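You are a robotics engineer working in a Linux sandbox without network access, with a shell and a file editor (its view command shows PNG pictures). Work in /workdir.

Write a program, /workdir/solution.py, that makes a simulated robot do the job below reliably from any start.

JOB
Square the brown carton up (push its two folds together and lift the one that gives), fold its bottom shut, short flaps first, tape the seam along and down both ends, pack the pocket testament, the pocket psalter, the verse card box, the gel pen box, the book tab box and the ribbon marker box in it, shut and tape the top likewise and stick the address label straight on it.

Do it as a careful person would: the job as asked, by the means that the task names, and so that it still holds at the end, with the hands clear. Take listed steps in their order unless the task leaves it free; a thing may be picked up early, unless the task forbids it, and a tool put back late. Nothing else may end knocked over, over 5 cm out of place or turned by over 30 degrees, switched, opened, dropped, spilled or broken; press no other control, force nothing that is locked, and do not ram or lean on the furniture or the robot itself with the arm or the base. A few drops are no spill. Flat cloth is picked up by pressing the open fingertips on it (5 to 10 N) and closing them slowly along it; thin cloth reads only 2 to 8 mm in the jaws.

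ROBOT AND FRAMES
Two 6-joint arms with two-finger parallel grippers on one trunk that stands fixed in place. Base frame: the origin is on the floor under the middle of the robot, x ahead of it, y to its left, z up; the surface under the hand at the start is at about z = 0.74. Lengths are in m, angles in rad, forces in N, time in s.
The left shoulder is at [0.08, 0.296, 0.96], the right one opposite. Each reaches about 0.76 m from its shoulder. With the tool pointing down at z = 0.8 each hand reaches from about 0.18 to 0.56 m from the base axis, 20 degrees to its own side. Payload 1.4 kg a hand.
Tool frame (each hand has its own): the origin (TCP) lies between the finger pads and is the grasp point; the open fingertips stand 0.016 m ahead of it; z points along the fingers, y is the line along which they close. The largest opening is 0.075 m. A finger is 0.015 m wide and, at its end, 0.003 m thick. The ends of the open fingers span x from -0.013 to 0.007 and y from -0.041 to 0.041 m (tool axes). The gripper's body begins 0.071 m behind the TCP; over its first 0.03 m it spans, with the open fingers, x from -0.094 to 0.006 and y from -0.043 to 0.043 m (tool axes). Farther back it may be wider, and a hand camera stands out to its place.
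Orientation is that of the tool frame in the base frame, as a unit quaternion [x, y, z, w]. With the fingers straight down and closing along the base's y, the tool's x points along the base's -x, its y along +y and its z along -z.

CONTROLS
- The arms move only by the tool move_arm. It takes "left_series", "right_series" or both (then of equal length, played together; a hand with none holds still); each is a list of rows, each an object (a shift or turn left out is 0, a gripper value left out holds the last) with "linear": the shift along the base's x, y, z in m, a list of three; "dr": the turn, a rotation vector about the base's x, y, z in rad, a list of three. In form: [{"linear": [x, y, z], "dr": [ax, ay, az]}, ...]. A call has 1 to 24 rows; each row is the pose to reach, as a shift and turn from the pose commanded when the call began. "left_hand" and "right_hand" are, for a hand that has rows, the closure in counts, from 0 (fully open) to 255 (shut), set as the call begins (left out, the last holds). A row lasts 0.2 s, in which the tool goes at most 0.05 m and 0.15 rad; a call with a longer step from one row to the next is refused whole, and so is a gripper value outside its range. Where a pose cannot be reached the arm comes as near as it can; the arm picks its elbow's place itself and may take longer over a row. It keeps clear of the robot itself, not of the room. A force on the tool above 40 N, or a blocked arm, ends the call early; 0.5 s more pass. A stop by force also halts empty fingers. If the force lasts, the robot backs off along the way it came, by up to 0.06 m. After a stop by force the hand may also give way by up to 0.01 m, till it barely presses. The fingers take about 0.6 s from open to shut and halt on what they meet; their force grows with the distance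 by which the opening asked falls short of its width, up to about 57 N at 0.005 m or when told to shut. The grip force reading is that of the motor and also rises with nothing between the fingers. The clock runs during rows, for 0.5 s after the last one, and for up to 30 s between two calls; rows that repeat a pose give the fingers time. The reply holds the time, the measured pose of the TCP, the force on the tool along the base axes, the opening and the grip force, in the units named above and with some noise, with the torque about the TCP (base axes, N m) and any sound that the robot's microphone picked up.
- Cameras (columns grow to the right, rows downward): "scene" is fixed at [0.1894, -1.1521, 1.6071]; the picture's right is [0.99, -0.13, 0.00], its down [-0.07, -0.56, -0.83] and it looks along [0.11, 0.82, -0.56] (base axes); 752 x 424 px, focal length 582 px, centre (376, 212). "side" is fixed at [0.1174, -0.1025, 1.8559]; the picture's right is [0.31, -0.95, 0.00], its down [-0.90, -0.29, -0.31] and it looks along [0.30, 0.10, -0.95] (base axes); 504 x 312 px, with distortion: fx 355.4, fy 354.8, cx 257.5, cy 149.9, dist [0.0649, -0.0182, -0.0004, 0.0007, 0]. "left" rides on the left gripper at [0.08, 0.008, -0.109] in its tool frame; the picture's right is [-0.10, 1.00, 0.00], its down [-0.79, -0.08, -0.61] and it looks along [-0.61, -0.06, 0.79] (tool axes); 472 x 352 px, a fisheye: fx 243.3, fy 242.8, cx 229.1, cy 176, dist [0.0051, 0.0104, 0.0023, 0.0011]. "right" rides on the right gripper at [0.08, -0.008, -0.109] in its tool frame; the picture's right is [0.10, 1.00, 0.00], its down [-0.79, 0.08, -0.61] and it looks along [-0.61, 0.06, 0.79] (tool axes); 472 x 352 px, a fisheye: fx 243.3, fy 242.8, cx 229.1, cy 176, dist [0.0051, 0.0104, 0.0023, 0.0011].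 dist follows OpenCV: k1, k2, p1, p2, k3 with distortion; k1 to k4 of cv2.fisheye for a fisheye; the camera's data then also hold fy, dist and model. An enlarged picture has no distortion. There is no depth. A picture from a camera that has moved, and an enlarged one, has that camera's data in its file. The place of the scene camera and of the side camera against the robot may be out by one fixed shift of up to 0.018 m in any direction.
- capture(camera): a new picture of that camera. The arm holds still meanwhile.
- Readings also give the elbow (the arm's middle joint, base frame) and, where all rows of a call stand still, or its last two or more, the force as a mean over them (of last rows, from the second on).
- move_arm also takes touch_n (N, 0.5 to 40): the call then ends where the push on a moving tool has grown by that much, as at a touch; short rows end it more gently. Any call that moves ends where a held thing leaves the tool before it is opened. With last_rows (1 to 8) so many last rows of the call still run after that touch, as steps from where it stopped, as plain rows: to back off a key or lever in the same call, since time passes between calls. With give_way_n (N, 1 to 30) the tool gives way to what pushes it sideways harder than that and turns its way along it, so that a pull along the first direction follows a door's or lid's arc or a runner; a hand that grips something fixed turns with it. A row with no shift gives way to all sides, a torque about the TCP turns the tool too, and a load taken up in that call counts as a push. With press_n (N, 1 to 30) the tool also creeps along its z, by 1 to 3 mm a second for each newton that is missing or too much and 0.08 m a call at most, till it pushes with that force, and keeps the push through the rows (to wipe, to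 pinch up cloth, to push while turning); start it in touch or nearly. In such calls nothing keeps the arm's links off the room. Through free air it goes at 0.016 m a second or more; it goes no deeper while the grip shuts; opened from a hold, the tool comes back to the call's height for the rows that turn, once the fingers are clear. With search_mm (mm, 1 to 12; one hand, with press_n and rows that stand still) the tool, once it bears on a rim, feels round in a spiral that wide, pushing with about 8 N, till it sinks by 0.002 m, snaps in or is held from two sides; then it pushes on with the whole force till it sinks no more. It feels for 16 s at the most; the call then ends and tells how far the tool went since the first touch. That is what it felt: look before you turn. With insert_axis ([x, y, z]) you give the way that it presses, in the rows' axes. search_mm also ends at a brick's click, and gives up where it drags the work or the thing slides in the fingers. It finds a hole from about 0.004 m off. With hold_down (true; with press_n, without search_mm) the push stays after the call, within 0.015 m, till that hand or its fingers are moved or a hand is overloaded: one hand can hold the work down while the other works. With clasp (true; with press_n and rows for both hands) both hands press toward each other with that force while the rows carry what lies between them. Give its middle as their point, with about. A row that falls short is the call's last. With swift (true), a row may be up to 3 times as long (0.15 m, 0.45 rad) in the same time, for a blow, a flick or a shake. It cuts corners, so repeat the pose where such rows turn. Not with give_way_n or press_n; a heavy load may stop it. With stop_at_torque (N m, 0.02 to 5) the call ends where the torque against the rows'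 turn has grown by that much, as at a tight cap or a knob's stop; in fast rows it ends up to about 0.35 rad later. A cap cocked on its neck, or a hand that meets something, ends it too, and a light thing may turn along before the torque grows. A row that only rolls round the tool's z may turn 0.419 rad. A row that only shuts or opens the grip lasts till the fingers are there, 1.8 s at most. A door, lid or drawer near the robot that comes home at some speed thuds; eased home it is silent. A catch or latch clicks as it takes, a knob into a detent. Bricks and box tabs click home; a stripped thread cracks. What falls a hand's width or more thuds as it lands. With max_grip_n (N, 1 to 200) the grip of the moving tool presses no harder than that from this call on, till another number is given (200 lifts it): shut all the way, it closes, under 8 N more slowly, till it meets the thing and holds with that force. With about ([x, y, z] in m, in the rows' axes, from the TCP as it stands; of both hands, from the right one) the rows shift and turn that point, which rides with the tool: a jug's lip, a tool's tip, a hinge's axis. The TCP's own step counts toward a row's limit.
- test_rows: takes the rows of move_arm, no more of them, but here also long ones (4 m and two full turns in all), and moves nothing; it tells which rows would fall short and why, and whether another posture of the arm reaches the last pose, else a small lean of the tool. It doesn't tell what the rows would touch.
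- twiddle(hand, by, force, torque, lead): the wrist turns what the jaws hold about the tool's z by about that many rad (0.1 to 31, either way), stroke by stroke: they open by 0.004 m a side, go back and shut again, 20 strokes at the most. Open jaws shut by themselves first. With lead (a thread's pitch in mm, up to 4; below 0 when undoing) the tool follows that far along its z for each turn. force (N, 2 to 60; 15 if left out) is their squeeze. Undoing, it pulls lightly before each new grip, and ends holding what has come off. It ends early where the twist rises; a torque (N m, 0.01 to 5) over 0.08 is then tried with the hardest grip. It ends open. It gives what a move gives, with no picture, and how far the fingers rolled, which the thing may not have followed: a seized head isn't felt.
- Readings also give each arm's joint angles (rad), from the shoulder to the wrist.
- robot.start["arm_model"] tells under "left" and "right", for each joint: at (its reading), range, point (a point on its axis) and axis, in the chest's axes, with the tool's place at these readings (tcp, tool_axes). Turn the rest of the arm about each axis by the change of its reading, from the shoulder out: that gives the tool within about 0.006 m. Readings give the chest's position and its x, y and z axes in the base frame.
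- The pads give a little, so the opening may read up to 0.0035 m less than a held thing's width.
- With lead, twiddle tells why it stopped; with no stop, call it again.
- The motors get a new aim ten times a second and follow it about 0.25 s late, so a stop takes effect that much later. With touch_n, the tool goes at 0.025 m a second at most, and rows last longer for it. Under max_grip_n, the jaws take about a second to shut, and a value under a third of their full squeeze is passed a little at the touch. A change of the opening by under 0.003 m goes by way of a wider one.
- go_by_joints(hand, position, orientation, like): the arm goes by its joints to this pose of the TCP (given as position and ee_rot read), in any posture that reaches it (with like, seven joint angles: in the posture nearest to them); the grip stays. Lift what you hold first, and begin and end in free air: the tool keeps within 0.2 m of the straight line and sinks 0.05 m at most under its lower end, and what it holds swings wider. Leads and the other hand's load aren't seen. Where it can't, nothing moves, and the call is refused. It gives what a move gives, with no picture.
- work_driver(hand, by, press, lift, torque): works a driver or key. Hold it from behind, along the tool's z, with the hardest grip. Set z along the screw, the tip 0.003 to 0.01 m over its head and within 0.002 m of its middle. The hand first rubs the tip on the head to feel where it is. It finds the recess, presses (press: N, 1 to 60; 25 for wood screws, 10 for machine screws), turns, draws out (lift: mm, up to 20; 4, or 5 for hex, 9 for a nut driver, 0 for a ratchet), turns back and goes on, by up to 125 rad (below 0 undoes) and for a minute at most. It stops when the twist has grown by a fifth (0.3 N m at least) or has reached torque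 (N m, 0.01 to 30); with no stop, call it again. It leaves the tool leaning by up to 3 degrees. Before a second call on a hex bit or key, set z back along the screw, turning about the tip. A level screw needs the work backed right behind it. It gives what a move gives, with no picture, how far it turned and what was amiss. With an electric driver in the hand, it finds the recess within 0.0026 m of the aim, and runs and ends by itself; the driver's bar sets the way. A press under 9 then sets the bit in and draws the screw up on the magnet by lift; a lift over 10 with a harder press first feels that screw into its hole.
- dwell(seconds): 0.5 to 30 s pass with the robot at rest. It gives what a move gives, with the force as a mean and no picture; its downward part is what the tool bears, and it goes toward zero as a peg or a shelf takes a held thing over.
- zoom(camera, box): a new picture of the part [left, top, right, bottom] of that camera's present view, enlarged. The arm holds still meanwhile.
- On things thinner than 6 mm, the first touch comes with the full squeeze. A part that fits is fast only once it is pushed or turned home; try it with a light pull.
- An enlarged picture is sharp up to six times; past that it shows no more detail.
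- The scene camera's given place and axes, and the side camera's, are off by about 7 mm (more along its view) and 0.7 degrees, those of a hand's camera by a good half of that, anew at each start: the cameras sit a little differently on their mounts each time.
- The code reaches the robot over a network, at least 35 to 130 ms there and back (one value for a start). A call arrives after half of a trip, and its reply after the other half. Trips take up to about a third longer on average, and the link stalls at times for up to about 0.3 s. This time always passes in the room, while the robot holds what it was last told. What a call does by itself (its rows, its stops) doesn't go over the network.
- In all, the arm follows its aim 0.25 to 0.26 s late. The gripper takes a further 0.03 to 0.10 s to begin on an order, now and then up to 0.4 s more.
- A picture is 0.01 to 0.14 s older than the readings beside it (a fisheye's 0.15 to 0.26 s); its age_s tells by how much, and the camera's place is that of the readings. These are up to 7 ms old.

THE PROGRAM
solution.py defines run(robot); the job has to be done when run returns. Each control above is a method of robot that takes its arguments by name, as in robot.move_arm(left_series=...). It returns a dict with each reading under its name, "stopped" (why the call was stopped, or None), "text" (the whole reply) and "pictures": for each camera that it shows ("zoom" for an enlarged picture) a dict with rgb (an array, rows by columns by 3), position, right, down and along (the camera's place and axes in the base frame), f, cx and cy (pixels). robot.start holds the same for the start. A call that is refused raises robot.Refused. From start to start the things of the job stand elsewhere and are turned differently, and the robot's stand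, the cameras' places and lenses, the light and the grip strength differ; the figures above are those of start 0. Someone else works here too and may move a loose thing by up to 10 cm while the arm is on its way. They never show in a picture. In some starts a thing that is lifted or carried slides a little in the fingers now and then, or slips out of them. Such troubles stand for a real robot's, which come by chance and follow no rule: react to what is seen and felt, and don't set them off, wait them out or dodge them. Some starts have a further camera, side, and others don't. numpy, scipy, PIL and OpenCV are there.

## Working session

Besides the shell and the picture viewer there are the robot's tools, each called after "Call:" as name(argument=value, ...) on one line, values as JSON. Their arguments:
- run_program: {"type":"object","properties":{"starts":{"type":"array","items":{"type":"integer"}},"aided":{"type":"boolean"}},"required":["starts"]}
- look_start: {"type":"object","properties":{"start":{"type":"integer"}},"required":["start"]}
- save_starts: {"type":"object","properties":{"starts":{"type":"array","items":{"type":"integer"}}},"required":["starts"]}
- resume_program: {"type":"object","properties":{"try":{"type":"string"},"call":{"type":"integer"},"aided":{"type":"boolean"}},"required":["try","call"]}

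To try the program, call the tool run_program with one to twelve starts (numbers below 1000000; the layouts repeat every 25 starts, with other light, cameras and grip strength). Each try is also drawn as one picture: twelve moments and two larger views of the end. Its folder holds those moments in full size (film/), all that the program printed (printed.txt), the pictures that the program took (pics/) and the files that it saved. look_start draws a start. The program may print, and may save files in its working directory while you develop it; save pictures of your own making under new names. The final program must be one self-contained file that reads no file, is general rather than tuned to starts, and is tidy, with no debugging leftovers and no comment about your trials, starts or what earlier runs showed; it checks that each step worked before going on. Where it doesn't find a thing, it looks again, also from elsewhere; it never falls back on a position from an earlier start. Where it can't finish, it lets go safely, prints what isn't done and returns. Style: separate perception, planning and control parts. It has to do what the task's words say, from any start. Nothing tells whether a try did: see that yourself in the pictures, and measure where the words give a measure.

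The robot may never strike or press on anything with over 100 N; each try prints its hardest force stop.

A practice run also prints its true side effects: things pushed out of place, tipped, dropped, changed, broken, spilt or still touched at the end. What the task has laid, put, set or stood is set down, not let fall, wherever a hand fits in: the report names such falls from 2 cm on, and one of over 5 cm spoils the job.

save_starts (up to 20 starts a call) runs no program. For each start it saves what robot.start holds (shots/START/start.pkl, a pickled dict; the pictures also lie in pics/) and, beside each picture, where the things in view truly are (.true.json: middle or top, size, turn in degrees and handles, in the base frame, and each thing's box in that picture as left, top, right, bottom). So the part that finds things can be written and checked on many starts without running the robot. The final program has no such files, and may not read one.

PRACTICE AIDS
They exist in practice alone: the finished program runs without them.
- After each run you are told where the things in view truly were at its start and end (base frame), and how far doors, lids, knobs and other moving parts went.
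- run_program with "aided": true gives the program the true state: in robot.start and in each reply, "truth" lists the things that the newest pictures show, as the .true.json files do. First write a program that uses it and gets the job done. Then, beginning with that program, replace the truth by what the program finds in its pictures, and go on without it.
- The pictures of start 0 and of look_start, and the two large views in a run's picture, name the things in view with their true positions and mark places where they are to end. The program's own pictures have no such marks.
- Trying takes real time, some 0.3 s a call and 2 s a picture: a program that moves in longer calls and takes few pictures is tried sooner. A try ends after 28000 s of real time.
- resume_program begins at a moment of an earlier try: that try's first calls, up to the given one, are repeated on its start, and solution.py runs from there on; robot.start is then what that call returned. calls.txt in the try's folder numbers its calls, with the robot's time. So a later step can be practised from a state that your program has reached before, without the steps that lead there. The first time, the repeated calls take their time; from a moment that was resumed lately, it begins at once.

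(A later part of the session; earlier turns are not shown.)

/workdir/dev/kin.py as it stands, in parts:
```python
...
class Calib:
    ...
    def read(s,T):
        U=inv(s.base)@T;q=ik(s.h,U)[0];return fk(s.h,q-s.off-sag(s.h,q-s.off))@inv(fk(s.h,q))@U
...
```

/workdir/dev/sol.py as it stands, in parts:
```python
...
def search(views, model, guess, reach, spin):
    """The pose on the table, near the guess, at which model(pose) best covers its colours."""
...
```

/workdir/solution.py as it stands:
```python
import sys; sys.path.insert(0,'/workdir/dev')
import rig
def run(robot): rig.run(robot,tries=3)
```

```bash
cd /workdir && cat src/60_control.py src/54_plan_tape.py
```

```text
# ======================================================================================
# Control
# ======================================================================================

def shortfall(lines, last_row):
    """The line of a reply that tells of rows out of reach, unless a joint's limit only cut a small corner."""
    for line in lines:
        short = re.search(r"(\d+) \(.*at its end.*short by ([\d.]+) m", line)
        if "out of reach" in line and not (short and int(short[1]) < last_row and float(short[2]) < 0.015):
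            return line
    return None


class Control:
    """Plays moves on the robot and keeps the latest readings."""

    ROWS = 24
    LEAST_ROOM = -0.7       # the covering balls are this much more cautious than need be

    def __init__(self, robot, world):
        self.robot, self.world = robot, world
        self.reply = robot.start
        self.sounds = ""
        self.emptied = set()        # the hands that have lost what they last gripped
        self.at_work = dict.fromkeys(HANDS, False)      # whether the latest move went close to things
        for hand in HANDS:
            world.aim[hand] = self.reading(hand)

    def reading(self, hand):
        return tool_reading(self.reply, hand)

    def tool(self, hand):
        """Where the tool truly is, as far as the readings tell."""
        return self.world.arms[hand].true(self.reading(hand))

    def width(self, hand):
        return self.reply[f"{hand}_gripper_width"]

    def holds(self, hand):
        return hand not in self.emptied and self.width(hand) > 0.01

    def wait(self, seconds):
        self.reply = self.robot.dwell(seconds=seconds)

    def zoom(self, hand, box):
        self.wait(0.5)      # pictures lag behind the readings
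        return self.robot.zoom(camera=hand, box=box)["pictures"]["zoom"]

    def play(self, *moves, **options):
        """Play moves one after the other; a stop or a row that falls short is a setback.

        A hand's moves are shifted to where it last felt the surface that it presses on; the shift
        fades when it leaves the surface.
        """
        trim = dict.fromkeys(HANDS, vec())
        for move in moves:
            trim.update({hand: trim[hand] / 2 for hand in move.paths if hand not in move.feel})
            self.follow(replace(move, paths={h: shift(trim[h]) @ poses for h, poses in move.paths.items()}), options)
            for hand, contact in move.feel.items():
                if contact:
                    off = place(self.tool(hand), [contact.point])[0] - contact.spot
                    change = (off - trim[hand]) @ contact.normal
                    require(abs(off @ contact.normal) < contact.slack and abs(change) < contact.jolt,
                            f"the {hand} hand has missed its contact")
                    trim[hand] = trim[hand] + change * contact.normal

    def follow(self, move, options):
        arms, aim = self.world.arms, self.world.aim
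        spin = min(0.13, 0.04 + 3 * move.step)
        true = subdivide({hand: path(self.world.tool(hand), poses)
                          for hand, poses in move.paths.items()}, move.step, spin)
        rows = subdivide({hand: path(aim[hand], arms[hand].reading(poses[1:]))
                          for hand, poses in true.items()}, 0.048, 0.145)
        rows = {hand: path(poses[1:], *[poses[-1]] * move.rest) for hand, poses in rows.items()}
        self.world.opening.update(move.opening)
        self.at_work.update(dict.fromkeys(move.paths, bool(move.touch or move.ignore)))
        closures = {f"{hand}_hand": int(round(255 * (1 - opening / FULL_OPENING)))
                    for hand, opening in move.opening.items()}
        for first in range(0, max(map(len, rows.values())), self.ROWS):
            batch = {hand: poses[first:first + self.ROWS] for hand, poses in rows.items()}
            self.send(batch, {**closures, **options})

    def send(self, rows, options):
        series = {}
        for hand, poses in rows.items():
            steps = zip(*difference(self.world.aim[hand], poses))
            series[f"{hand}_series"] = [{"linear": move.tolist(), "dr": spin.tolist()}
                                        for move, spin in steps]
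        try:
            self.reply = self.robot.move_arm(**series, **options)
        except self.robot.Refused as refusal:
            raise Setback(refusal) from refusal
        lines = self.reply["text"].splitlines()
        self.sounds += "".join(line for line in lines if line.startswith("heard:"))
        trouble = self.reply["stopped"] or shortfall(lines, min(len(np.unique(p, axis=0)) for p in rows.values()))
        for hand in HANDS if self.reply["stopped"] else rows:
            self.world.aim[hand] = self.reading(hand) if trouble else rows[hand][-1]
        if trouble:
            self.emptied |= {hand for hand in rows if f"({hand} hand): the held thing left" in self.reply["text"]}
            raise Setback(trouble)

    def grip(self, hand, force=200):
        """Shut the fingers with at most that force; gives the width of what they hold."""
        still = Move({hand: self.world.tool(hand)}, rest=5, opening={hand: 0.0})
        self.play(still, max_grip_n=force)
        self.world.opening[hand] = self.width(hand)
        return self.width(hand)

    def grasp(self, hand, force, width):
        """Grip a thing of that width; if it is missed, open again."""
        self.emptied.discard(hand)
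        if abs(self.grip(hand, force) - width) > 0.006:
            self.release(hand, min(width + 0.03, FULL_OPENING))
            raise Setback("the fingers have missed")

    def release(self, hand, opening):
        self.world.load.pop(hand, None)
        self.play(Move({hand: self.world.tool(hand)}, rest=2, opening={hand: opening}), max_grip_n=200)

    def go(self, move):
        """Bring the hands to the poses of a move, one after the other, through free air."""
        waiting = list(move.paths)
        while waiting:
            blocked = [hand for hand in waiting if not self.travel(hand, move.of(hand))]
            require(blocked != waiting, "a hand has no free way")
            waiting = blocked

    def travel(self, hand, move):
        """Take one hand to its pose, if there is a way."""
        goal, opening = path(move.paths[hand])[0], move.opening.get(hand, self.world.opening[hand])
        if opening < self.world.opening[hand] and Planner(self.world).clearance(hand, goal) < 0.012:
            self.play(Move({hand: self.world.tool(hand)}, rest=3, opening=move.opening))
        way = Planner(self.world).route(hand, goal, opening)
        if way is None:
            return False
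        self.play(Move({hand: way}, 0.048, opening=move.opening))
        if norm(origin(self.reading(hand)) - origin(self.world.aim[hand])) > 0.01 and hand not in self.world.load:
            self.renew_aim(hand)
        return True

    def begin(self, plan):
        """Go to the start of a manoeuvre; gives its other moves."""
        require(plan.room > self.LEAST_ROOM, "there is no room for the hands")
        moves = dict(plan.moves)
        self.go(moves.pop("hover"))
        return moves

    def stand_back(self, *hands):
        for hand in hands or HANDS:
            self.begin(plan_stand_back(self.world, hand))

    def withdraw(self):
        """After a setback, let each hand that is near something stop pushing, and draw it back and up."""
        for hand in sorted(HANDS, key=lambda hand: hand not in self.world.load):
            tool = self.world.tool(hand)
            if self.at_work[hand] or Planner(self.world).clearance(hand, tool) < 0.03:
                x, y, z = origin(self.tool(hand)) - origin(tool)
                back = at(x, y, max(z, 0)) @ tool @ at(z=0 if hand in self.world.load else -0.03)
                with suppress(Setback):
                    self.play(Move({hand: at(z=[0.01, 0.07]) @ back}, 0.015))
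            self.renew_aim(hand)

    def renew_aim(self, hand):
        """Rows count from the commanded pose, which is not known after a stop; so command it outright."""
        aim = self.world.aim[hand]
        try:
            self.reply = self.robot.go_by_joints(
                hand=hand, position=origin(aim).tolist(), like=list(self.reply[f"{hand}_joint angles"]),
                orientation=Rotation.from_matrix(aim[:3, :3]).as_quat().tolist())
        except self.robot.Refused:
            self.world.aim[hand] = self.reading(hand)
# ======================================================================================
# Planning: the tape gun
# ======================================================================================

LEFT_END_PUSH, SEAM_PUSH, RIGHT_END_PUSH = 6.0, 12.0, 9.0      # the roller's, to make the tape stick
END_TILT = 57                       # of the gun, such that the blade stays off the right wall


def bearing_gun(world, gun, grip, force=(0, 0, 0), weight=GUN_WEIGHT):
    """What to aim at so that the held gun gets to a pose and its roller exerts the force."""
    arm, (roller, balance) = world.arms["right"], place(inverse(grip), [(0, 0, 0), GUN_BALANCE])
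    return arm.pressing(arm.pressing(gun @ grip, (0, 0, weight), balance), force, roller)


def work_pitch(world):
    """The least pitch of the grip at which the roller comfortably reaches the left end wall."""
    for pitch in range(148, 169, 4):
        crest = rolling(replace(world, hold=(pitch,)), [(END_WALL + ROLLER, 0, 12, -3.5, 0)])
        if world.arms["right"].posture(crest.paths["right"])[1] > 0.27:
            break
    return pitch


def swivel(gun, hold, pitch, rear, slide, lag):
    """The tool's path from a grip on the lying gun to the hold, the roller's end on the table."""
    share, foot = np.linspace(0, 1, 20), at(ROLLER, 0, -GUN_HALF_WIDTH)
    reared = gun @ at(slide * share) @ foot @ Ry(rear * share) @ inverse(foot)
    return reared @ gun_grip(pitch + (hold[0] - pitch) * share ** lag, hold[1], hold[2] * share)


SWIVEL_RANGES = dict(pitch=(20, -15, 35), rear=(66, 55, 78), slide=(0, -0.03, 0.08), lag=(1, 1, 1.8))


def plan_take_gun(world):
    """Grip the handle lightly and rear the gun up, so that it swivels to the working grip."""
    arm, hold = world.arms["right"], (work_pitch(world), 0, 0)
    work = dict(touch=("table",), ignore=("gun",))

    def build(**values):
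        way = swivel(world.gun, hold, **values)
        return {"hover": Move({"right": at(z=0.06) @ way[0]}, opening={"right": 0.05}),
                "lower": Move({"right": way[0]}, 0.02, 1, touch=("table", "gun")),
                "swivel": Move({"right": arm.pressing(way[1:], (0, 0, GUN_WEIGHT / 2))}, 0.015, 2, **work),
                "lift": Move({"right": at(z=0.06) @ way[-1]}, 0.015, **work)}

    return Planner(world).tune(build, **SWIVEL_RANGES)


def plan_put_gun(world):
    """The reverse of taking it."""
    arm, grip = world.arms["right"], gun_grip(*world.hold)
    work = dict(touch=("table",))

    def build(**values):
        way = swivel(world.gun_home, world.hold, **values)[::-1]
        return {"hover": Move({"right": bearing_gun(world, at(z=0.045) @ way[0] @ inverse(grip), grip)}),
                "land": Move({"right": way[0]}, 0.008, 2, **work),
                "swivel": Move({"right": arm.pressing(way, (0, 0, 1.5))}, 0.015, 2, **work),
                "free": Move({"right": at(z=0.06) @ way[-1]}, 0.03, opening={"right": 0.05}, **work)}

    return Planner(replace(world, load={})).tune(build, **SWIVEL_RANGES)


def plan_fetch_gun(world):
    """Lift the stray gun as it lies, gripped close to its balance, and lay it flat in its place."""
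    near = ("table", "feeder", "carton")

    def tuned(flip):
        def build(pitch, along, yaw):
            grip = gun_grip(pitch, along) @ Rz(flip)
            home = world.gun_home @ shift(GUN_BALANCE) @ Rz(yaw) @ inverse(shift(GUN_BALANCE))
            carried = dict(touch=near, ignore=("gun",))
            return {"hover": Move({"right": at(z=0.02) @ world.gun @ at(z=0.04) @ grip}, opening={"right": 0.06}),
                    "lower": Move({"right": world.gun @ grip}, 0.01, 1, touch=(*near, "gun")),
                    "lift": Move({"right": bearing_gun(world, at(z=0.06) @ world.gun, grip)}, 0.012, **carried),
                    "over": Move({"right": bearing_gun(world, at(z=0.06) @ home, grip)}, **carried),
                    "land": Move({"right": at(z=0.003) @ home @ grip}, 0.008, 2, **carried)}

        return Planner(world).tune(build, pitch=(15, -35, 45), along=(0.04, 0.02, 0.045), yaw=(0, -50, 50))

    return max(tuned(0), tuned(180), key=lambda plan: min(plan.room, 0.8) - abs(plan.values["yaw"]) / 100)


def rolling(world, stations, step=0.006, rest=0, beyond=0.004, jolt=0.033):
    """Lead the roller through stations (y, z, tilt, force y, force z) in the seam's plane.

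    It is aimed a little beyond the seam, since the gun's weight and the push swing it toward the robot.
    """
    mouth, grip = world.carton.mouth, gun_grip(*world.hold)
    y, z, tilt, force_y, force_z = np.array(stations, float).T
    gun = mouth @ at(beyond - 0.0007 * force_z, y, z) @ Ry(90) @ Rz(tilt)
    force = rotate(mouth, vec(0, force_y, force_z))
    contact = Contact(origin(inverse(grip)), origin(gun[-1]), unit(force[-1]), jolt=jolt)
    return Move({"right": bearing_gun(world, gun, grip, force)}, step, rest, touch=("carton",),
                ignore=("packed",), feel={"right": contact} if force[-1].any() else {})


def plan_show_gun(world, y=-0.04, z=0.095):
    """Hold the gun over the line of the seam."""
    def build(y, z, tilt):
        return {"hover": Move(rolling(world, [(y, z, tilt, 0, 0)]).paths)}

    return Planner(world).tune(build, y=(y, y - 0.08, y + 0.04), z=(z, z, 0.12), tilt=(40, 20, 60))


def plan_nudge(world, way):
    """Push the carton that far to the left with the gun's roller."""
    wall = -END_WALL - ROLLER

    def build(z, tilt):
        push = rolling(world, [(wall - 0.02, z, tilt, 0, 0), (wall + way, z, tilt, 2, 0),
                               (wall + way - 0.025, z, tilt, 0, 0), (wall + way - 0.03, 0.03, tilt, 0, 0)])
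        return {"hover": Move(rolling(world, [(wall - 0.025, 0.03, tilt, 0, 0)]).paths),
                "push": replace(push, ignore=("carton", "packed"))}

    return Planner(world).tune(build, z=(-0.04, -0.05, -0.025), tilt=(END_TILT, 45, 70))


def run_out(world, start_y, start_tilt, run_tilt):
    """Set the roller down on the seam, and roll it to the right end and off it."""
    y, tilt = np.linspace((start_y, start_tilt), (0.008 - END_WALL, run_tilt), 4).T
    moves = {"touch": rolling(world, [(start_y, ROLLER, start_tilt, 0, force) for force in (0, -4)], rest=1),
             "press": rolling(world, [(start_y, ROLLER, start_tilt, 0, -SEAM_PUSH)], 0.008, 1)}
    for leg in range(4):
        moves[f"roll {leg}"] = rolling(world, [(y[leg], ROLLER, tilt[leg], 0, -SEAM_PUSH)],
                                       jolt=0.02 if leg else 0.007)
    moves["over"] = rolling(world, [(-END_WALL - 0.008, ROLLER + 0.004, END_TILT, 0, -2),
                                    (-END_WALL - ROLLER - 0.012, ROLLER, END_TILT, 0, 0)])
    return moves


def plan_tack(world):
    """Two fingertips shut the long flaps while a short strip is laid toward the right."""
    mouth, left = world.carton.mouth, world.arms["left"]

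    def build(hold_y, hold_lean, start_y, run_tilt):
        def fingers(z, force):
            tool = mouth @ at(0, hold_y, z) @ Rx(-hold_lean) @ Rz(-90) @ DOWN @ FROM_TIP
            return left.pressing(tool, vec(z=-np.asarray(force)))

        return {"hover": Move({"left": fingers(0.085, 0)}, opening={"left": 0.066}),
                "hold": Move({"left": fingers([0.05, 0.025, 0], [0, 6, 18])}, 0.008, 1, touch=("carton",)),
                "near": rolling(world, [(start_y, 0.06, run_tilt, 0, 0)]),
                **run_out(world, start_y, run_tilt, run_tilt)}

    shut = replace(world, carton=world.carton.with_upper_flaps(90, 90, 90, 90))
    return Planner(shut).tune(build, hold_y=(0.08, 0.06, 0.09), hold_lean=(40, 25, 55),
                              start_y=(0, -0.025, 0.02), run_tilt=(45, 25, 60))


def plan_strip(world):
    """The left hand steadies the carton while a strip is laid up the left wall and along the seam."""
    mouth, left = world.carton.mouth, world.arms["left"]
    wall = END_WALL + ROLLER

    def build(hold_y, hold_yaw, hold_lean, tilt, run_tilt):
        spread = min(0.07, 0.018 / max(abs(sin(hold_yaw)), 0.1))

        def fingers(z, force):
            tool = mouth @ at(-0.06, hold_y, z) @ Rz(hold_yaw) @ Ry(-hold_lean) @ DOWN @ FROM_TIP
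            return left.pressing(tool, vec(z=-np.asarray(force)))

        return {"hover": Move({"left": fingers(0.04, 0)}, opening={"left": spread}),
                "hold": Move({"left": fingers([0.005, 0], [0, 17])}, 0.008, 1, touch=("carton",)),
                "near": rolling(world, [(0, 0.05, run_tilt, 0, 0), (wall + 0.02, 0.035, tilt + 10, 0, 0),
                                        (wall + 0.02, -0.046, tilt, 0, 0)], 0.02),
                "meet": rolling(world, [(wall, -0.046, tilt, -3, 0)], rest=1),
                "set": rolling(world, [(wall, -0.046, tilt, -LEFT_END_PUSH, 0)], rest=1),
                "up": rolling(world, [(wall, -0.01, tilt, -LEFT_END_PUSH, 0)]),
                "crest": rolling(world, [(wall + 0.006, -0.002, tilt, 0, 0),
                                         (wall + 0.006, ROLLER + 0.008, tilt, 0, 0),
                                         (END_WALL - 0.018, ROLLER + 0.008, tilt, 0, 0)]),
                **run_out(world, END_WALL - 0.018, tilt, run_tilt)}

    return Planner(world).tune(build, hold_y=(0.073, 0.03, 0.08), hold_yaw=(-52, -68, -10),
                               hold_lean=(71, 50, 73), tilt=(10, 5, 13), run_tilt=(45, 25, 60))


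def plan_strip_end(world):
    """The left hand backs the carton up while the strip is led down the right wall and cut."""
    mouth, left = world.carton.mouth, world.arms["left"]
    wall = -END_WALL - ROLLER

    def build(lean, roll, depth, tilt):
        def fingers(gap, force, lift=0.0):
            spot = mouth @ at(0, END_WALL + gap, lift - depth - 0.035 * abs(sin(roll)))
            tool = spot @ Ry(roll) @ Rx(-lean) @ Rz(90) @ DOWN @ at(0.004) @ FROM_TIP
            return left.pressing(tool, rotate(mouth, vec(y=-force)))

        def both(gap, z, tilt, force, step=0.006, rest=1, beyond=0.003):
            move = rolling(world, [(wall - gap, z, tilt, force, 0)], step, rest, beyond)
            return replace(move, paths={**move.paths, "left": fingers(0.003 + gap / 2, 0.9 * force)})

        return {"hover": Move({"left": fingers(0.025, 0, 0.01)}, opening={"left": 0.07}),
                "round": both(0.012, -0.02, tilt, 0, 0.008, 0),
                "near": both(0, -0.02, tilt, 0, 0.008, 0),
                "meet": both(0, -0.02, tilt, 3),
                "set": both(0, -0.014, tilt, 0.7 * RIGHT_END_PUSH),
                "press": both(0, -0.012, tilt, RIGHT_END_PUSH),
                "down": both(0, -0.053, tilt, RIGHT_END_PUSH),
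                "cut": both(0, -0.056, 32, 5, 0.012, beyond=-0.006),
                "off": both(0.04, -0.05, 35, 0, 0.015, 0),
                "up": rolling(world, [(wall - 0.035, 0.03, 45, 0, 0)], 0.02)}

    return Planner(world).tune(build, lean=(55, 40, 75), roll=(0, -30, 30), depth=(0.03, 0.018, 0.04),
                               tilt=(END_TILT, 52, 65))
```

```bash
cd /workdir && tools/build solution.py && python3 -m pyflakes solution.py; awk 'length>120' solution.py | wc -l; grep -n -i -E "truth|pickle|open\(|imwrite|debug|TODO|start [0-9]" solution.py | head; grep -n "print(" solution.py
```

```text
0
1411:def place_to_open(world):
1435:    start, goal, (left, right) = world.carton.ground, place_to_open(world), world.arms.values()
2417:            with self.watching(Carton(place_to_open(world), wall=23)):
643:        return cover_print(strong, tinged) if any(colour in item for item in ITEMS.values()) else strong
646:def cover_print(strong, tinged):
2341:                print(f"{name}: {setback}")
2406:            print(setback)
2700:        print("The carton is packed, taped and labelled.")
2703:    print("Not done: " + "; ".join(dict.fromkeys(undone)))
2704:    print("Not packed: " + (", ".join(name for name in ITEMS if name not in job.world.packed) or "nothing"))
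python3.13: No module named pyflakes
```

```bash
cd /workdir && python3 - <<'E'
import glob,re,collections
D=collections.defaultdict(list)
for f in sorted(glob.glob('runs/09[49]_start*/log.txt')+glob.glob('runs/100_start*/log.txt')):
    prev=None
    for l in open(f):
        m=re.search(r'#(\d+) (tack|strip)\.(touch|press|roll \d).* ROLL\[ *(-?\d+) +(-?\d+) +(-?\d+)\]',l)
        if m:
            z=int(m[6])
            if m[3].startswith('roll') and prev is not None:
                D[m[2]+'.'+m[3]].append((z-prev,f[5:17]))
            prev=z
for k,v in D.items():
    print(k,len(v),sorted(collections.Counter(a for a,_ in v).items()),[b for a,b in v if abs(a)>5])
E
```

```text
tack.roll 0 66 [(-4, 1), (-3, 6), (-2, 22), (-1, 31), (0, 6)] []
tack.roll 1 66 [(-47, 1), (-1, 4), (0, 15), (1, 23), (2, 9), (3, 8), (4, 3), (5, 3)] ['100_start466']
tack.roll 2 65 [(0, 18), (1, 29), (2, 12), (3, 5), (4, 1)] []
tack.roll 3 65 [(-1, 1), (0, 40), (1, 19), (2, 2), (3, 3)] []
strip.roll 0 66 [(-26, 1), (-24, 1), (-12, 1), (-2, 4), (-1, 39), (0, 20)] ['099_start439', '100_start452', '100_start472']
strip.roll 1 64 [(-59, 1), (-4, 8), (-3, 17), (-2, 32), (-1, 5), (0, 1)] ['100_start452']
strip.roll 2 63 [(-8, 1), (-6, 1), (-5, 2), (-4, 1), (-3, 4), (-2, 14), (-1, 16), (0, 20), (1, 4)] ['099_start431', '099_start442']
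strip.roll 3 63 [(-2, 1), (-1, 4), (0, 13), (1, 24), (2, 15), (3, 3), (4, 2), (5, 1)] []
```

```bash
cd /workdir && tools/build solution.py && cp solution.py dev/solution_101.py && python3 -c "import ast;ast.parse(open('solution.py').read())" && wc solution.py
```

```text
  2704  15099 132150 solution.py
```

Call:
run_program(starts=[500,501,502,503,504,505,506,507,508,509,510,511])

```text
start 500: the program ran to its end; ended at 1605 s after 758 calls; force stops 1, the hardest at 40 N; side effects: none; picture: runs/101_start500/film.png
truly, at the start (base frame, m): brown carton middle [0.335, 0.068, 0.742], turned -89.0 degrees; pocket testament middle [0.429, 0.295, 0.752], turned -42.0 degrees; brown carton inside top [0.291, 0.067, 0.818], turned -89.0 degrees; pocket psalter middle [0.28, 0.268, 0.749], turned -76.0 degrees; verse card box middle [0.634, 0.263, 0.752], turned 147.0 degrees; gel pen box middle [0.544, 0.258, 0.751], turned 179.0 degrees; book tab box middle [0.257, 0.363, 0.75], turned -42.0 degrees; ribbon marker box middle [0.612, 0.388, 0.75], turned -90.0 degrees; address label middle [0.327, -0.439, 0.815], turned -94.0 degrees; brown carton back bottom flap middle [0.249, -0.083, 0.751], turned to 0.0 degrees (shut 90.0, open 0.0); brown carton front bottom flap middle [0.247, 0.067, 0.742], turned to 0.0 degrees (shut 90.0, open 0.0); brown carton back wall middle [0.338, -0.082, 0.751], turned to 178.0 degrees (shut 90.0, open 0.0); brown carton left bottom flap middle [0.25, 0.102, 0.748], turned to 0.0 degrees (shut 90.0, open 0.0); brown carton left wall middle [0.335, 0.103, 0.748], turned to 2.0 degrees (shut 90.0, open 0.0); brown carton right bottom flap middle [0.254, -0.118, 0.744], turned to -0.0 degrees (shut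 90.0, open 0.0); brown carton right wall middle [0.339, -0.117, 0.744], turned to 2.0 degrees (shut 90.0, open 0.0)
truly, at the end (base frame, m): brown carton middle [0.472, -0.003, 0.792], turned -86.0 degrees; pocket testament middle [0.369, -0.072, 0.759], turned -174.0 degrees; brown carton inside top [0.396, -0.009, 0.748], turned -86.0 degrees; pocket psalter middle [0.37, -0.071, 0.78], turned -174.0 degrees; verse card box middle [0.371, -0.072, 0.801], turned 6.0 degrees; gel pen box middle [0.432, -0.034, 0.758], turned -175.0 degrees; book tab box middle [0.436, -0.068, 0.799], turned -175.0 degrees; ribbon marker box middle [0.436, -0.065, 0.779], turned -175.0 degrees; address label middle [0.321, -0.437, 0.815], turned -87.0 degrees; brown carton right top flap middle [0.4, -0.084, 0.839], turned to 89.9 degrees (shut 90.0, open 0.0); brown carton left top flap middle [0.391, 0.063, 0.838], turned to 92.4 degrees (shut 90.0, open 0.0); brown carton back top flap middle [0.357, -0.016, 0.843], turned to 90.2 degrees (shut 90.0, open 0.0); brown carton right wall middle [0.404, -0.122, 0.792], turned to 88.4 degrees (shut 90.0, open 0.0); brown carton left wall middle [0.387, 0.101, 0.792], turned to 88.4 degrees (shut 90.0, open 0.0); brown carton back wall middle [0.319, -0.019, 0.792], turned to 91.6 degrees (shut 90.0, open 0.0); brown carton front top flap middle [0.434, -0.006, 0.843], turned to 90.2 degrees (shut 90.0, open 0.0)
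truly, parts that move: brown carton back bottom flap turns from 90 (shut) to 0 (open) degrees: 0 at the start, 0 to 90.5 on the way, 90 at the end; brown carton front bottom flap turns from 90 (shut) to 0 (open) degrees: 0 at the start, 0 to 90.4 on the way, 90 at the end; brown carton back wall turns from 90 (shut) to 0 (open) degrees: 178 at the start, 45 to 178 on the way, 91.6 at the end; brown carton left bottom flap turns from 90 (shut) to 0 (open) degrees: 0 at the start, 0 to 151.5 on the way, 89.7 at the end; brown carton left wall turns from 90 (shut) to 0 (open) degrees: 2 at the start, 2 to 135.1 on the way, 88.4 at the end; brown carton right bottom flap turns from 90 (shut) to 0 (open) degrees: -0 at the start, -0 to 153.7 on the way, 89.7 at the end; brown carton right wall turns from 90 (shut) to 0 (open) degrees: 2 at the start, 2 to 135.1 on the way, 88.4 at the end; brown carton left top flap turns from 90 (shut) to 0 (open) degrees: 0 at the start, 0 to 155.9 on the way, 92.4 at the end
lay the label on: there is no room for the hands
lay the label on: there is no room for the hands
lay the label on: there is no room for the hands
lay the label on: there is no room for the hands
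lay the label on: there is no room for the hands
lay the label on: there is no room for the hands
set down what is held: stopped in row 1 (right hand): the force on the tool passed its limit at 40 N (the readings are from after the stop); the commanded pose is now the measured one
Not done: lay the label on; press the label on
Not packed: nothing

start 501: the program ran to its end; ended at 1403 s after 688 calls; force stops 2, the hardest at 40 N; side effects: none; picture: runs/101_start501/film.png
truly, at the start (base frame, m): pocket testament middle [0.297, 0.305, 0.752], turned -87.0 degrees; brown carton inside top [0.367, 0.129, 0.818], turned -100.0 degrees; pocket psalter middle [0.307, 0.424, 0.749], turned 6.0 degrees; verse card box middle [0.419, 0.305, 0.752], turned -92.0 degrees; gel pen box middle [0.519, 0.345, 0.751], turned 179.0 degrees; book tab box middle [0.392, 0.42, 0.75], turned 166.0 degrees; ribbon marker box middle [0.605, 0.354, 0.75], turned 163.0 degrees; address label middle [0.335, -0.375, 0.815], turned -90.0 degrees; brown carton back bottom flap middle [0.297, -0.011, 0.751], turned to 0.0 degrees (shut 90.0, open 0.0); brown carton front bottom flap middle [0.324, 0.136, 0.742], turned to 0.0 degrees (shut 90.0, open 0.0); brown carton back wall middle [0.385, -0.027, 0.751], turned to 178.0 degrees (shut 90.0, open 0.0); brown carton left bottom flap middle [0.334, 0.17, 0.748], turned to 0.0 degrees (shut 90.0, open 0.0); brown carton right wall middle [0.379, -0.062, 0.744], turned to 2.0 degrees (shut 90.0, open 0.0); brown carton left wall middle [0.417, 0.155, 0.748], turned to 2.0 degrees (shut 90.0, open 0.0); brown carton back top flap middle [0.472, -0.042, 0.751], turned to 0.0 degrees (shut 90.0, open 0.0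); brown carton front top flap middle [0.498, 0.105, 0.742], turned to 0.0 degrees (shut 90.0, open 0.0)
truly, at the end (base frame, m): brown carton middle [0.49, 0.037, 0.792], turned -82.0 degrees; pocket testament middle [0.391, -0.032, 0.801], turned -172.0 degrees; brown carton inside top [0.414, 0.027, 0.748], turned -82.0 degrees; pocket psalter middle [0.394, -0.031, 0.756], turned -172.0 degrees; verse card box middle [0.393, -0.034, 0.777], turned -172.0 degrees; gel pen box middle [0.452, 0.002, 0.758], turned 9.0 degrees; book tab box middle [0.459, -0.033, 0.799], turned 8.0 degrees; ribbon marker box middle [0.455, -0.023, 0.779], turned 8.0 degrees; address label middle [0.335, -0.375, 0.815], turned -90.0 degrees; brown carton back top flap middle [0.368, 0.015, 0.866], turned to 52.7 degrees (shut 90.0, open 0.0); brown carton right top flap middle [0.423, -0.049, 0.84], turned to 88.6 degrees (shut 90.0, open 0.0); brown carton left top flap middle [0.405, 0.097, 0.837], turned to 92.7 degrees (shut 90.0, open 0.0); brown carton right wall middle [0.429, -0.087, 0.792], turned to 88.0 degrees (shut 90.0, open 0.0); brown carton left wall middle [0.398, 0.135, 0.792], turned to 88.0 degrees (shut 90.0, open 0.0); brown carton front top flap middle [0.46, 0.033, 0.866], turned to 52.4 degrees (shut 90.0, open 0.0); brown carton back wall middle [0.338, 0.011, 0.792], turned to 92.0 degrees (shut 90.0, open 0.0)
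truly, parts that move: brown carton back bottom flap turns from 90 (shut) to 0 (open) degrees: 0 at the start, 0 to 90.4 on the way, 90 at the end; brown carton front bottom flap turns from 90 (shut) to 0 (open) degrees: 0 at the start, 0 to 90.5 on the way, 90 at the end; brown carton back wall turns from 90 (shut) to 0 (open) degrees: 178 at the start, 45 to 178 on the way, 92 at the end; brown carton left bottom flap turns from 90 (shut) to 0 (open) degrees: 0 at the start, 0 to 155.9 on the way, 89.8 at the end; brown carton right wall turns from 90 (shut) to 0 (open) degrees: 2 at the start, 2 to 135 on the way, 88 at the end; brown carton left wall turns from 90 (shut) to 0 (open) degrees: 2 at the start, 2 to 107 on the way, 88 at the end; brown carton back top flap turns from 90 (shut) to 0 (open) degrees: 0 at the start, 0 to 90.9 on the way, 52.7 at the end; brown carton front top flap turns from 90 (shut) to 0 (open) degrees: 0 at the start, -1.4 to 90.4 on the way, 52.4 at the end
tape the bottom: stopped in row 5 (right hand): the held thing left the tool; the commanded pose is now the measured one
put the tape gun back: there is no room for the hands
put the tape gun back: the tape gun is not to be seen
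put the tape gun back: the tape gun is not to be seen
put the tape gun back: the tape gun is not to be seen
put the tape gun back: the tape gun is not to be seen
put the tape gun back: the tape gun is not to be seen
stopped in row 6 (right hand): the force on the tool passed its limit at 40 N (the readings are from after the stop); the commanded pose is now the measured one
stopped in row 2 (right hand): the force on the tool passed its limit at 40 N (the readings are from after the stop); the commanded pose is now the measured one
tape the top: the tape gun is not to be seen
tape the top: the tape gun is not to be seen
tape the top: the tape gun is not to be seen
tape the top: the tape gun is not to be seen
tape the top: the tape gun is not to be seen
tape the top: the tape gun is not to be seen
Not done: put the tape gun back; tape the top; lay the label on; press the label on
Not packed: nothing

start 502: the program ran to its end; ended at 1514 s after 695 calls; force stops 0; side effects: none; picture: runs/101_start502/film.png
truly, at the start (base frame, m): brown carton middle [0.424, 0.054, 0.742], turned -81.0 degrees; pocket testament middle [0.356, 0.241, 0.752], turned -110.0 degrees; brown carton inside top [0.38, 0.047, 0.818], turned -81.0 degrees; pocket psalter middle [0.368, 0.376, 0.749], turned -19.0 degrees; verse card box middle [0.54, 0.312, 0.752], turned -97.0 degrees; gel pen box middle [0.662, 0.327, 0.751], turned -8.0 degrees; book tab box middle [0.481, 0.404, 0.75], turned 71.0 degrees; ribbon marker box middle [0.476, 0.24, 0.75], turned -83.0 degrees; address label middle [0.394, -0.435, 0.815], turned -97.0 degrees; brown carton front bottom flap middle [0.336, 0.04, 0.742], turned to 0.0 degrees (shut 90.0, open 0.0); brown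 carton left bottom flap middle [0.335, 0.076, 0.748], turned to 0.0 degrees (shut 90.0, open 0.0); brown carton back bottom flap middle [0.36, -0.108, 0.751], turned to 0.0 degrees (shut 90.0, open 0.0); brown carton right bottom flap middle [0.369, -0.142, 0.744], turned to -0.0 degrees (shut 90.0, open 0.0); brown carton left wall middle [0.418, 0.089, 0.748], turned to 2.0 degrees (shut 90.0, open 0.0); brown carton back wall middle [0.447, -0.094, 0.751], turned to 178.0 degrees (shut 90.0, open 0.0); brown carton right wall middle [0.453, -0.129, 0.744], turned to 2.0 degrees (shut 90.0, open 0.0)
truly, at the end (base frame, m): brown carton middle [0.507, -0.03, 0.792], turned -92.0 degrees; pocket testament middle [0.398, -0.086, 0.759], turned 178.0 degrees; brown carton inside top [0.43, -0.027, 0.748], turned -92.0 degrees; pocket psalter middle [0.398, -0.085, 0.78], turned 178.0 degrees; verse card box middle [0.396, -0.086, 0.801], turned 178.0 degrees; gel pen box middle [0.461, -0.06, 0.798], turned 180.0 degrees; book tab box middle [0.464, -0.086, 0.777], turned -1.0 degrees; ribbon marker box middle [0.463, -0.08, 0.757], turned 179.0 degrees; address label middle [0.39, -0.023, 0.845], turned -3.0 degrees; brown carton right top flap middle [0.426, -0.104, 0.839], turned to 90.0 degrees (shut 90.0, open 0.0); brown carton back top flap middle [0.392, -0.032, 0.843], turned to 90.3 degrees (shut 90.0, open 0.0); brown carton left top flap middle [0.435, 0.044, 0.838], turned to 91.8 degrees (shut 90.0, open 0.0); brown carton right wall middle [0.425, -0.142, 0.792], turned to 87.5 degrees (shut 90.0, open 0.0); brown carton back wall middle [0.353, -0.03, 0.792], turned to 92.5 degrees (shut 90.0, open 0.0); brown carton left wall middle [0.435, 0.082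, 0.792], turned to 87.5 degrees (shut 90.0, open 0.0); brown carton front top flap middle [0.469, -0.029, 0.843], turned to 90.1 degrees (shut 90.0, open 0.0)
truly, parts that move: brown carton front bottom flap turns from 90 (shut) to 0 (open) degrees: 0 at the start, 0 to 90.4 on the way, 90 at the end; brown carton left bottom flap turns from 90 (shut) to 0 (open) degrees: 0 at the start, 0 to 156.9 on the way, 89.9 at the end; brown carton back bottom flap turns from 90 (shut) to 0 (open) degrees: 0 at the start, 0 to 90.4 on the way, 90 at the end; brown carton right bottom flap turns from 90 (shut) to 0 (open) degrees: -0 at the start, -0 to 155.5 on the way, 89.7 at the end; brown carton left wall turns from 90 (shut) to 0 (open) degrees: 2 at the start, 2 to 109.3 on the way, 87.5 at the end; brown carton back wall turns from 90 (shut) to 0 (open) degrees: 178 at the start, 45 to 178 on the way, 92.5 at the end; brown carton right wall turns from 90 (shut) to 0 (open) degrees: 2 at the start, 2 to 135.1 on the way, 87.5 at the end; brown carton left top flap turns from 90 (shut) to 0 (open) degrees: 0 at the start, 0 to 155 on the way, 91.8 at the end
The carton is packed, taped and labelled.

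start 503: the program ran to its end; ended at 899 s after 415 calls; force stops 0; side effects: none; picture: runs/101_start503/film.png
truly, at the start (base frame, m): brown carton middle [0.32, -0.058, 0.742], turned -87.0 degrees; pocket testament middle [0.248, 0.171, 0.752], turned 7.0 degrees; brown carton inside top [0.276, -0.06, 0.818], turned -87.0 degrees; pocket psalter middle [0.243, 0.303, 0.749], turned -29.0 degrees; verse card box middle [0.373, 0.131, 0.752], turned -111.0 degrees; gel pen box middle [0.478, 0.249, 0.751], turned -177.0 degrees; book tab box middle [0.366, 0.241, 0.75], turned 45.0 degrees; ribbon marker box middle [0.595, 0.188, 0.75], turned 12.0 degrees; address label middle [0.255, -0.53, 0.815], turned -88.0 degrees; brown carton left wall middle [0.318, -0.023, 0.748], turned to 2.0 degrees (shut 90.0, open 0.0); brown carton front top flap middle [0.409, -0.052, 0.742], turned to 0.0 degrees (shut 90.0, open 0.0); brown carton left top flap middle [0.403, -0.018, 0.748], turned to 0.0 degrees (shut 90.0, open 0.0); brown carton left bottom flap middle [0.233, -0.028, 0.748], turned to 0.0 degrees (shut 90.0, open 0.0); brown carton front bottom flap middle [0.232, -0.063, 0.742], turned to 0.0 degrees (shut 90.0, open 0.0); brown carton back wall middle [0.329, -0.207, 0.751], turned to 178.0 degrees (shut 90.0, open 0.0); brown carton back top flap middle [0.418, -0.202, 0.751], turned to 0.0 degrees (shut 90.0, open 0.0)
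truly, at the end (base frame, m): brown carton middle [0.453, -0.061, 0.792], turned -88.0 degrees; pocket testament middle [0.19, 0.113, 0.752], turned 13.0 degrees; brown carton inside top [0.376, -0.063, 0.748], turned -88.0 degrees; pocket psalter middle [0.243, 0.303, 0.749], turned -29.0 degrees; verse card box middle [0.373, 0.131, 0.752], turned -111.0 degrees; gel pen box middle [0.478, 0.249, 0.751], turned -177.0 degrees; book tab box middle [0.366, 0.241, 0.75], turned 45.0 degrees; ribbon marker box middle [0.595, 0.188, 0.75], turned 12.0 degrees; address label middle [0.255, -0.53, 0.815], turned -88.0 degrees; brown carton right top flap middle [0.38, -0.178, 0.877], turned to -0.0 degrees (shut 90.0, open 0.0); brown carton left top flap middle [0.373, 0.045, 0.877], turned to 1.0 degrees (shut 90.0, open 0.0); brown carton back top flap middle [0.3, -0.072, 0.881], turned to 0.9 degrees (shut 90.0, open 0.0); brown carton right wall middle [0.379, -0.178, 0.792], turned to 87.5 degrees (shut 90.0, open 0.0); brown carton left wall middle [0.373, 0.045, 0.792], turned to 87.5 degrees (shut 90.0, open 0.0); brown carton back wall middle [0.3, -0.072, 0.792], turned to 92.5 degrees (shut 90.0, open 0.0); brown carton front top flap middle [0.453, -0.061, 0.881], turned to -0.6 degrees (shut 90.0, open 0.0)
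truly, parts that move: brown carton left wall turns from 90 (shut) to 0 (open) degrees: 2 at the start, 2 to 115.7 on the way, 87.5 at the end; brown carton front top flap turns from 90 (shut) to 0 (open) degrees: 0 at the start, -2.2 to 0.5 on the way, -0.6 at the end; brown carton left top flap turns from 90 (shut) to 0 (open) degrees: 0 at the start, 0 to 3.3 on the way, 1 at the end; brown carton left bottom flap turns from 90 (shut) to 0 (open) degrees: 0 at the start, 0 to 148.4 on the way, 89.9 at the end; brown carton front bottom flap turns from 90 (shut) to 0 (open) degrees: 0 at the start, 0 to 90.3 on the way, 90.2 at the end; brown carton back wall turns from 90 (shut) to 0 (open) degrees: 178 at the start, 45 to 178 on the way, 92.5 at the end; brown carton back top flap turns from 90 (shut) to 0 (open) degrees: 0 at the start, 0 to 0.9 on the way, 0.9 at the end; brown carton right wall turns from 90 (shut) to 0 (open) degrees: 2 at the start, 2 to 135.1 on the way, 87.5 at the end
pack the goods: the pocket testament is no longer where it was
pack the goods: left hand out of reach, approached as far as the arm can: row 16 (row 16: the arm would meet the robot's body; short by 0.008 m and 0.07 rad)
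pack the goods: left hand out of reach, approached as far as the arm can: row 19 (row 19: the arm would meet the robot's body; short by 0.003 m and 0.017 rad)
pack the goods: left hand out of reach, approached as far as the arm can: row 19 (row 19: the arm would meet the robot's body; short by 0.003 m and 0.017 rad)
pack the goods: left hand out of reach, approached as far as the arm can: row 20 (row 20: the arm would meet the robot's body; short by 0.008 m and 0.052 rad)
pack the goods: left hand out of reach, approached as far as the arm can: row 22 (row 22: the arm would meet the robot's body; short by 0.009 m and 0.052 rad)
Not done: pack the goods; fold the top; tape the top; put the tape gun back; lay the label on; press the label on
Not packed: pocket testament, pocket psalter, verse card box, gel pen box, book tab box, ribbon marker box

start 504: the program ran to its end; ended at 1498 s after 730 calls; force stops 2, the hardest at 44 N; side effects: none; picture: runs/101_start504/film.png
truly, at the start (base frame, m): brown carton middle [0.387, 0.07, 0.742], turned -90.0 degrees; pocket testament middle [0.297, 0.255, 0.752], turned -87.0 degrees; brown carton inside top [0.342, 0.07, 0.818], turned -90.0 degrees; pocket psalter middle [0.25, 0.361, 0.749], turned -111.0 degrees; verse card box middle [0.409, 0.355, 0.752], turned -36.0 degrees; gel pen box middle [0.519, 0.295, 0.751], turned 179.0 degrees; book tab box middle [0.69, 0.284, 0.75], turned 89.0 degrees; ribbon marker box middle [0.592, 0.285, 0.75], turned -178.0 degrees; address label middle [0.335, -0.425, 0.815], turned -90.0 degrees; brown carton back bottom flap middle [0.298, -0.08, 0.751], turned to 0.0 degrees (shut 90.0, open 0.0); brown carton front bottom flap middle [0.298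, 0.07, 0.742], turned to 0.0 degrees (shut 90.0, open 0.0); brown carton left bottom flap middle [0.302, 0.105, 0.748], turned to 0.0 degrees (shut 90.0, open 0.0); brown carton back wall middle [0.387, -0.08, 0.751], turned to 178.0 degrees (shut 90.0, open 0.0); brown carton left wall middle [0.387, 0.105, 0.748], turned to 2.0 degrees (shut 90.0, open 0.0); brown carton back top flap middle [0.476, -0.08, 0.751], turned to 0.0 degrees (shut 90.0, open 0.0); brown carton front top flap middle [0.476, 0.07, 0.742], turned to 0.0 degrees (shut 90.0, open 0.0)
truly, at the end (base frame, m): brown carton middle [0.49, -0.016, 0.792], turned -91.0 degrees; pocket testament middle [0.381, -0.077, 0.759], turned -177.0 degrees; brown carton inside top [0.413, -0.015, 0.748], turned -91.0 degrees; pocket psalter middle [0.381, -0.075, 0.78], turned 178.0 degrees; verse card box middle [0.382, -0.076, 0.801], turned 179.0 degrees; gel pen box middle [0.449, -0.046, 0.758], turned 0.0 degrees; book tab box middle [0.447, -0.085, 0.799], turned 0.0 degrees; ribbon marker box middle [0.449, -0.069, 0.779], turned -179.0 degrees; address label middle [0.337, -0.429, 0.815], turned -95.0 degrees; brown carton back top flap middle [0.366, -0.019, 0.866], turned to 52.6 degrees (shut 90.0, open 0.0); brown carton right top flap middle [0.411, -0.091, 0.84], turned to 88.4 degrees (shut 90.0, open 0.0); brown carton left top flap middle [0.415, 0.056, 0.839], turned to 90.5 degrees (shut 90.0, open 0.0); brown carton right wall middle [0.411, -0.129, 0.792], turned to 88.2 degrees (shut 90.0, open 0.0); brown carton front top flap middle [0.459, -0.016, 0.866], turned to 52.4 degrees (shut 90.0, open 0.0); brown carton back wall middle [0.336, -0.019, 0.792], turned to 91.8 degrees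 (shut 90.0, open 0.0); brown carton left wall middle [0.414, 0.094, 0.792], turned to 88.2 degrees (shut 90.0, open 0.0)
truly, parts that move: brown carton back bottom flap turns from 90 (shut) to 0 (open) degrees: 0 at the start, 0 to 90.4 on the way, 90.1 at the end; brown carton front bottom flap turns from 90 (shut) to 0 (open) degrees: 0 at the start, 0 to 90.4 on the way, 90 at the end; brown carton left bottom flap turns from 90 (shut) to 0 (open) degrees: 0 at the start, 0 to 152.6 on the way, 89.7 at the end; brown carton back wall turns from 90 (shut) to 0 (open) degrees: 178 at the start, 45 to 178 on the way, 91.8 at the end; brown carton left wall turns from 90 (shut) to 0 (open) degrees: 2 at the start, 2 to 135.1 on the way, 88.2 at the end; brown carton back top flap turns from 90 (shut) to 0 (open) degrees: 0 at the start, 0 to 91 on the way, 52.6 at the end; brown carton front top flap turns from 90 (shut) to 0 (open) degrees: 0 at the start, -1.5 to 90.3 on the way, 52.4 at the end; brown carton left top flap turns from 90 (shut) to 0 (open) degrees: 0 at the start, 0 to 152.7 on the way, 90.5 at the end
tape the bottom: stopped in row 7 (right hand): the held thing left the tool; the commanded pose is now the measured one
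put the tape gun back: the tape gun is not to be seen
put the tape gun back: the tape gun is not to be seen
put the tape gun back: the tape gun is not to be seen
put the tape gun back: the tape gun is not to be seen
put the tape gun back: the tape gun is not to be seen
put the tape gun back: the tape gun is not to be seen
stopped in row 4 (right hand): the force on the tool passed its limit at 44 N (the readings are from after the stop); the commanded pose is now the measured one
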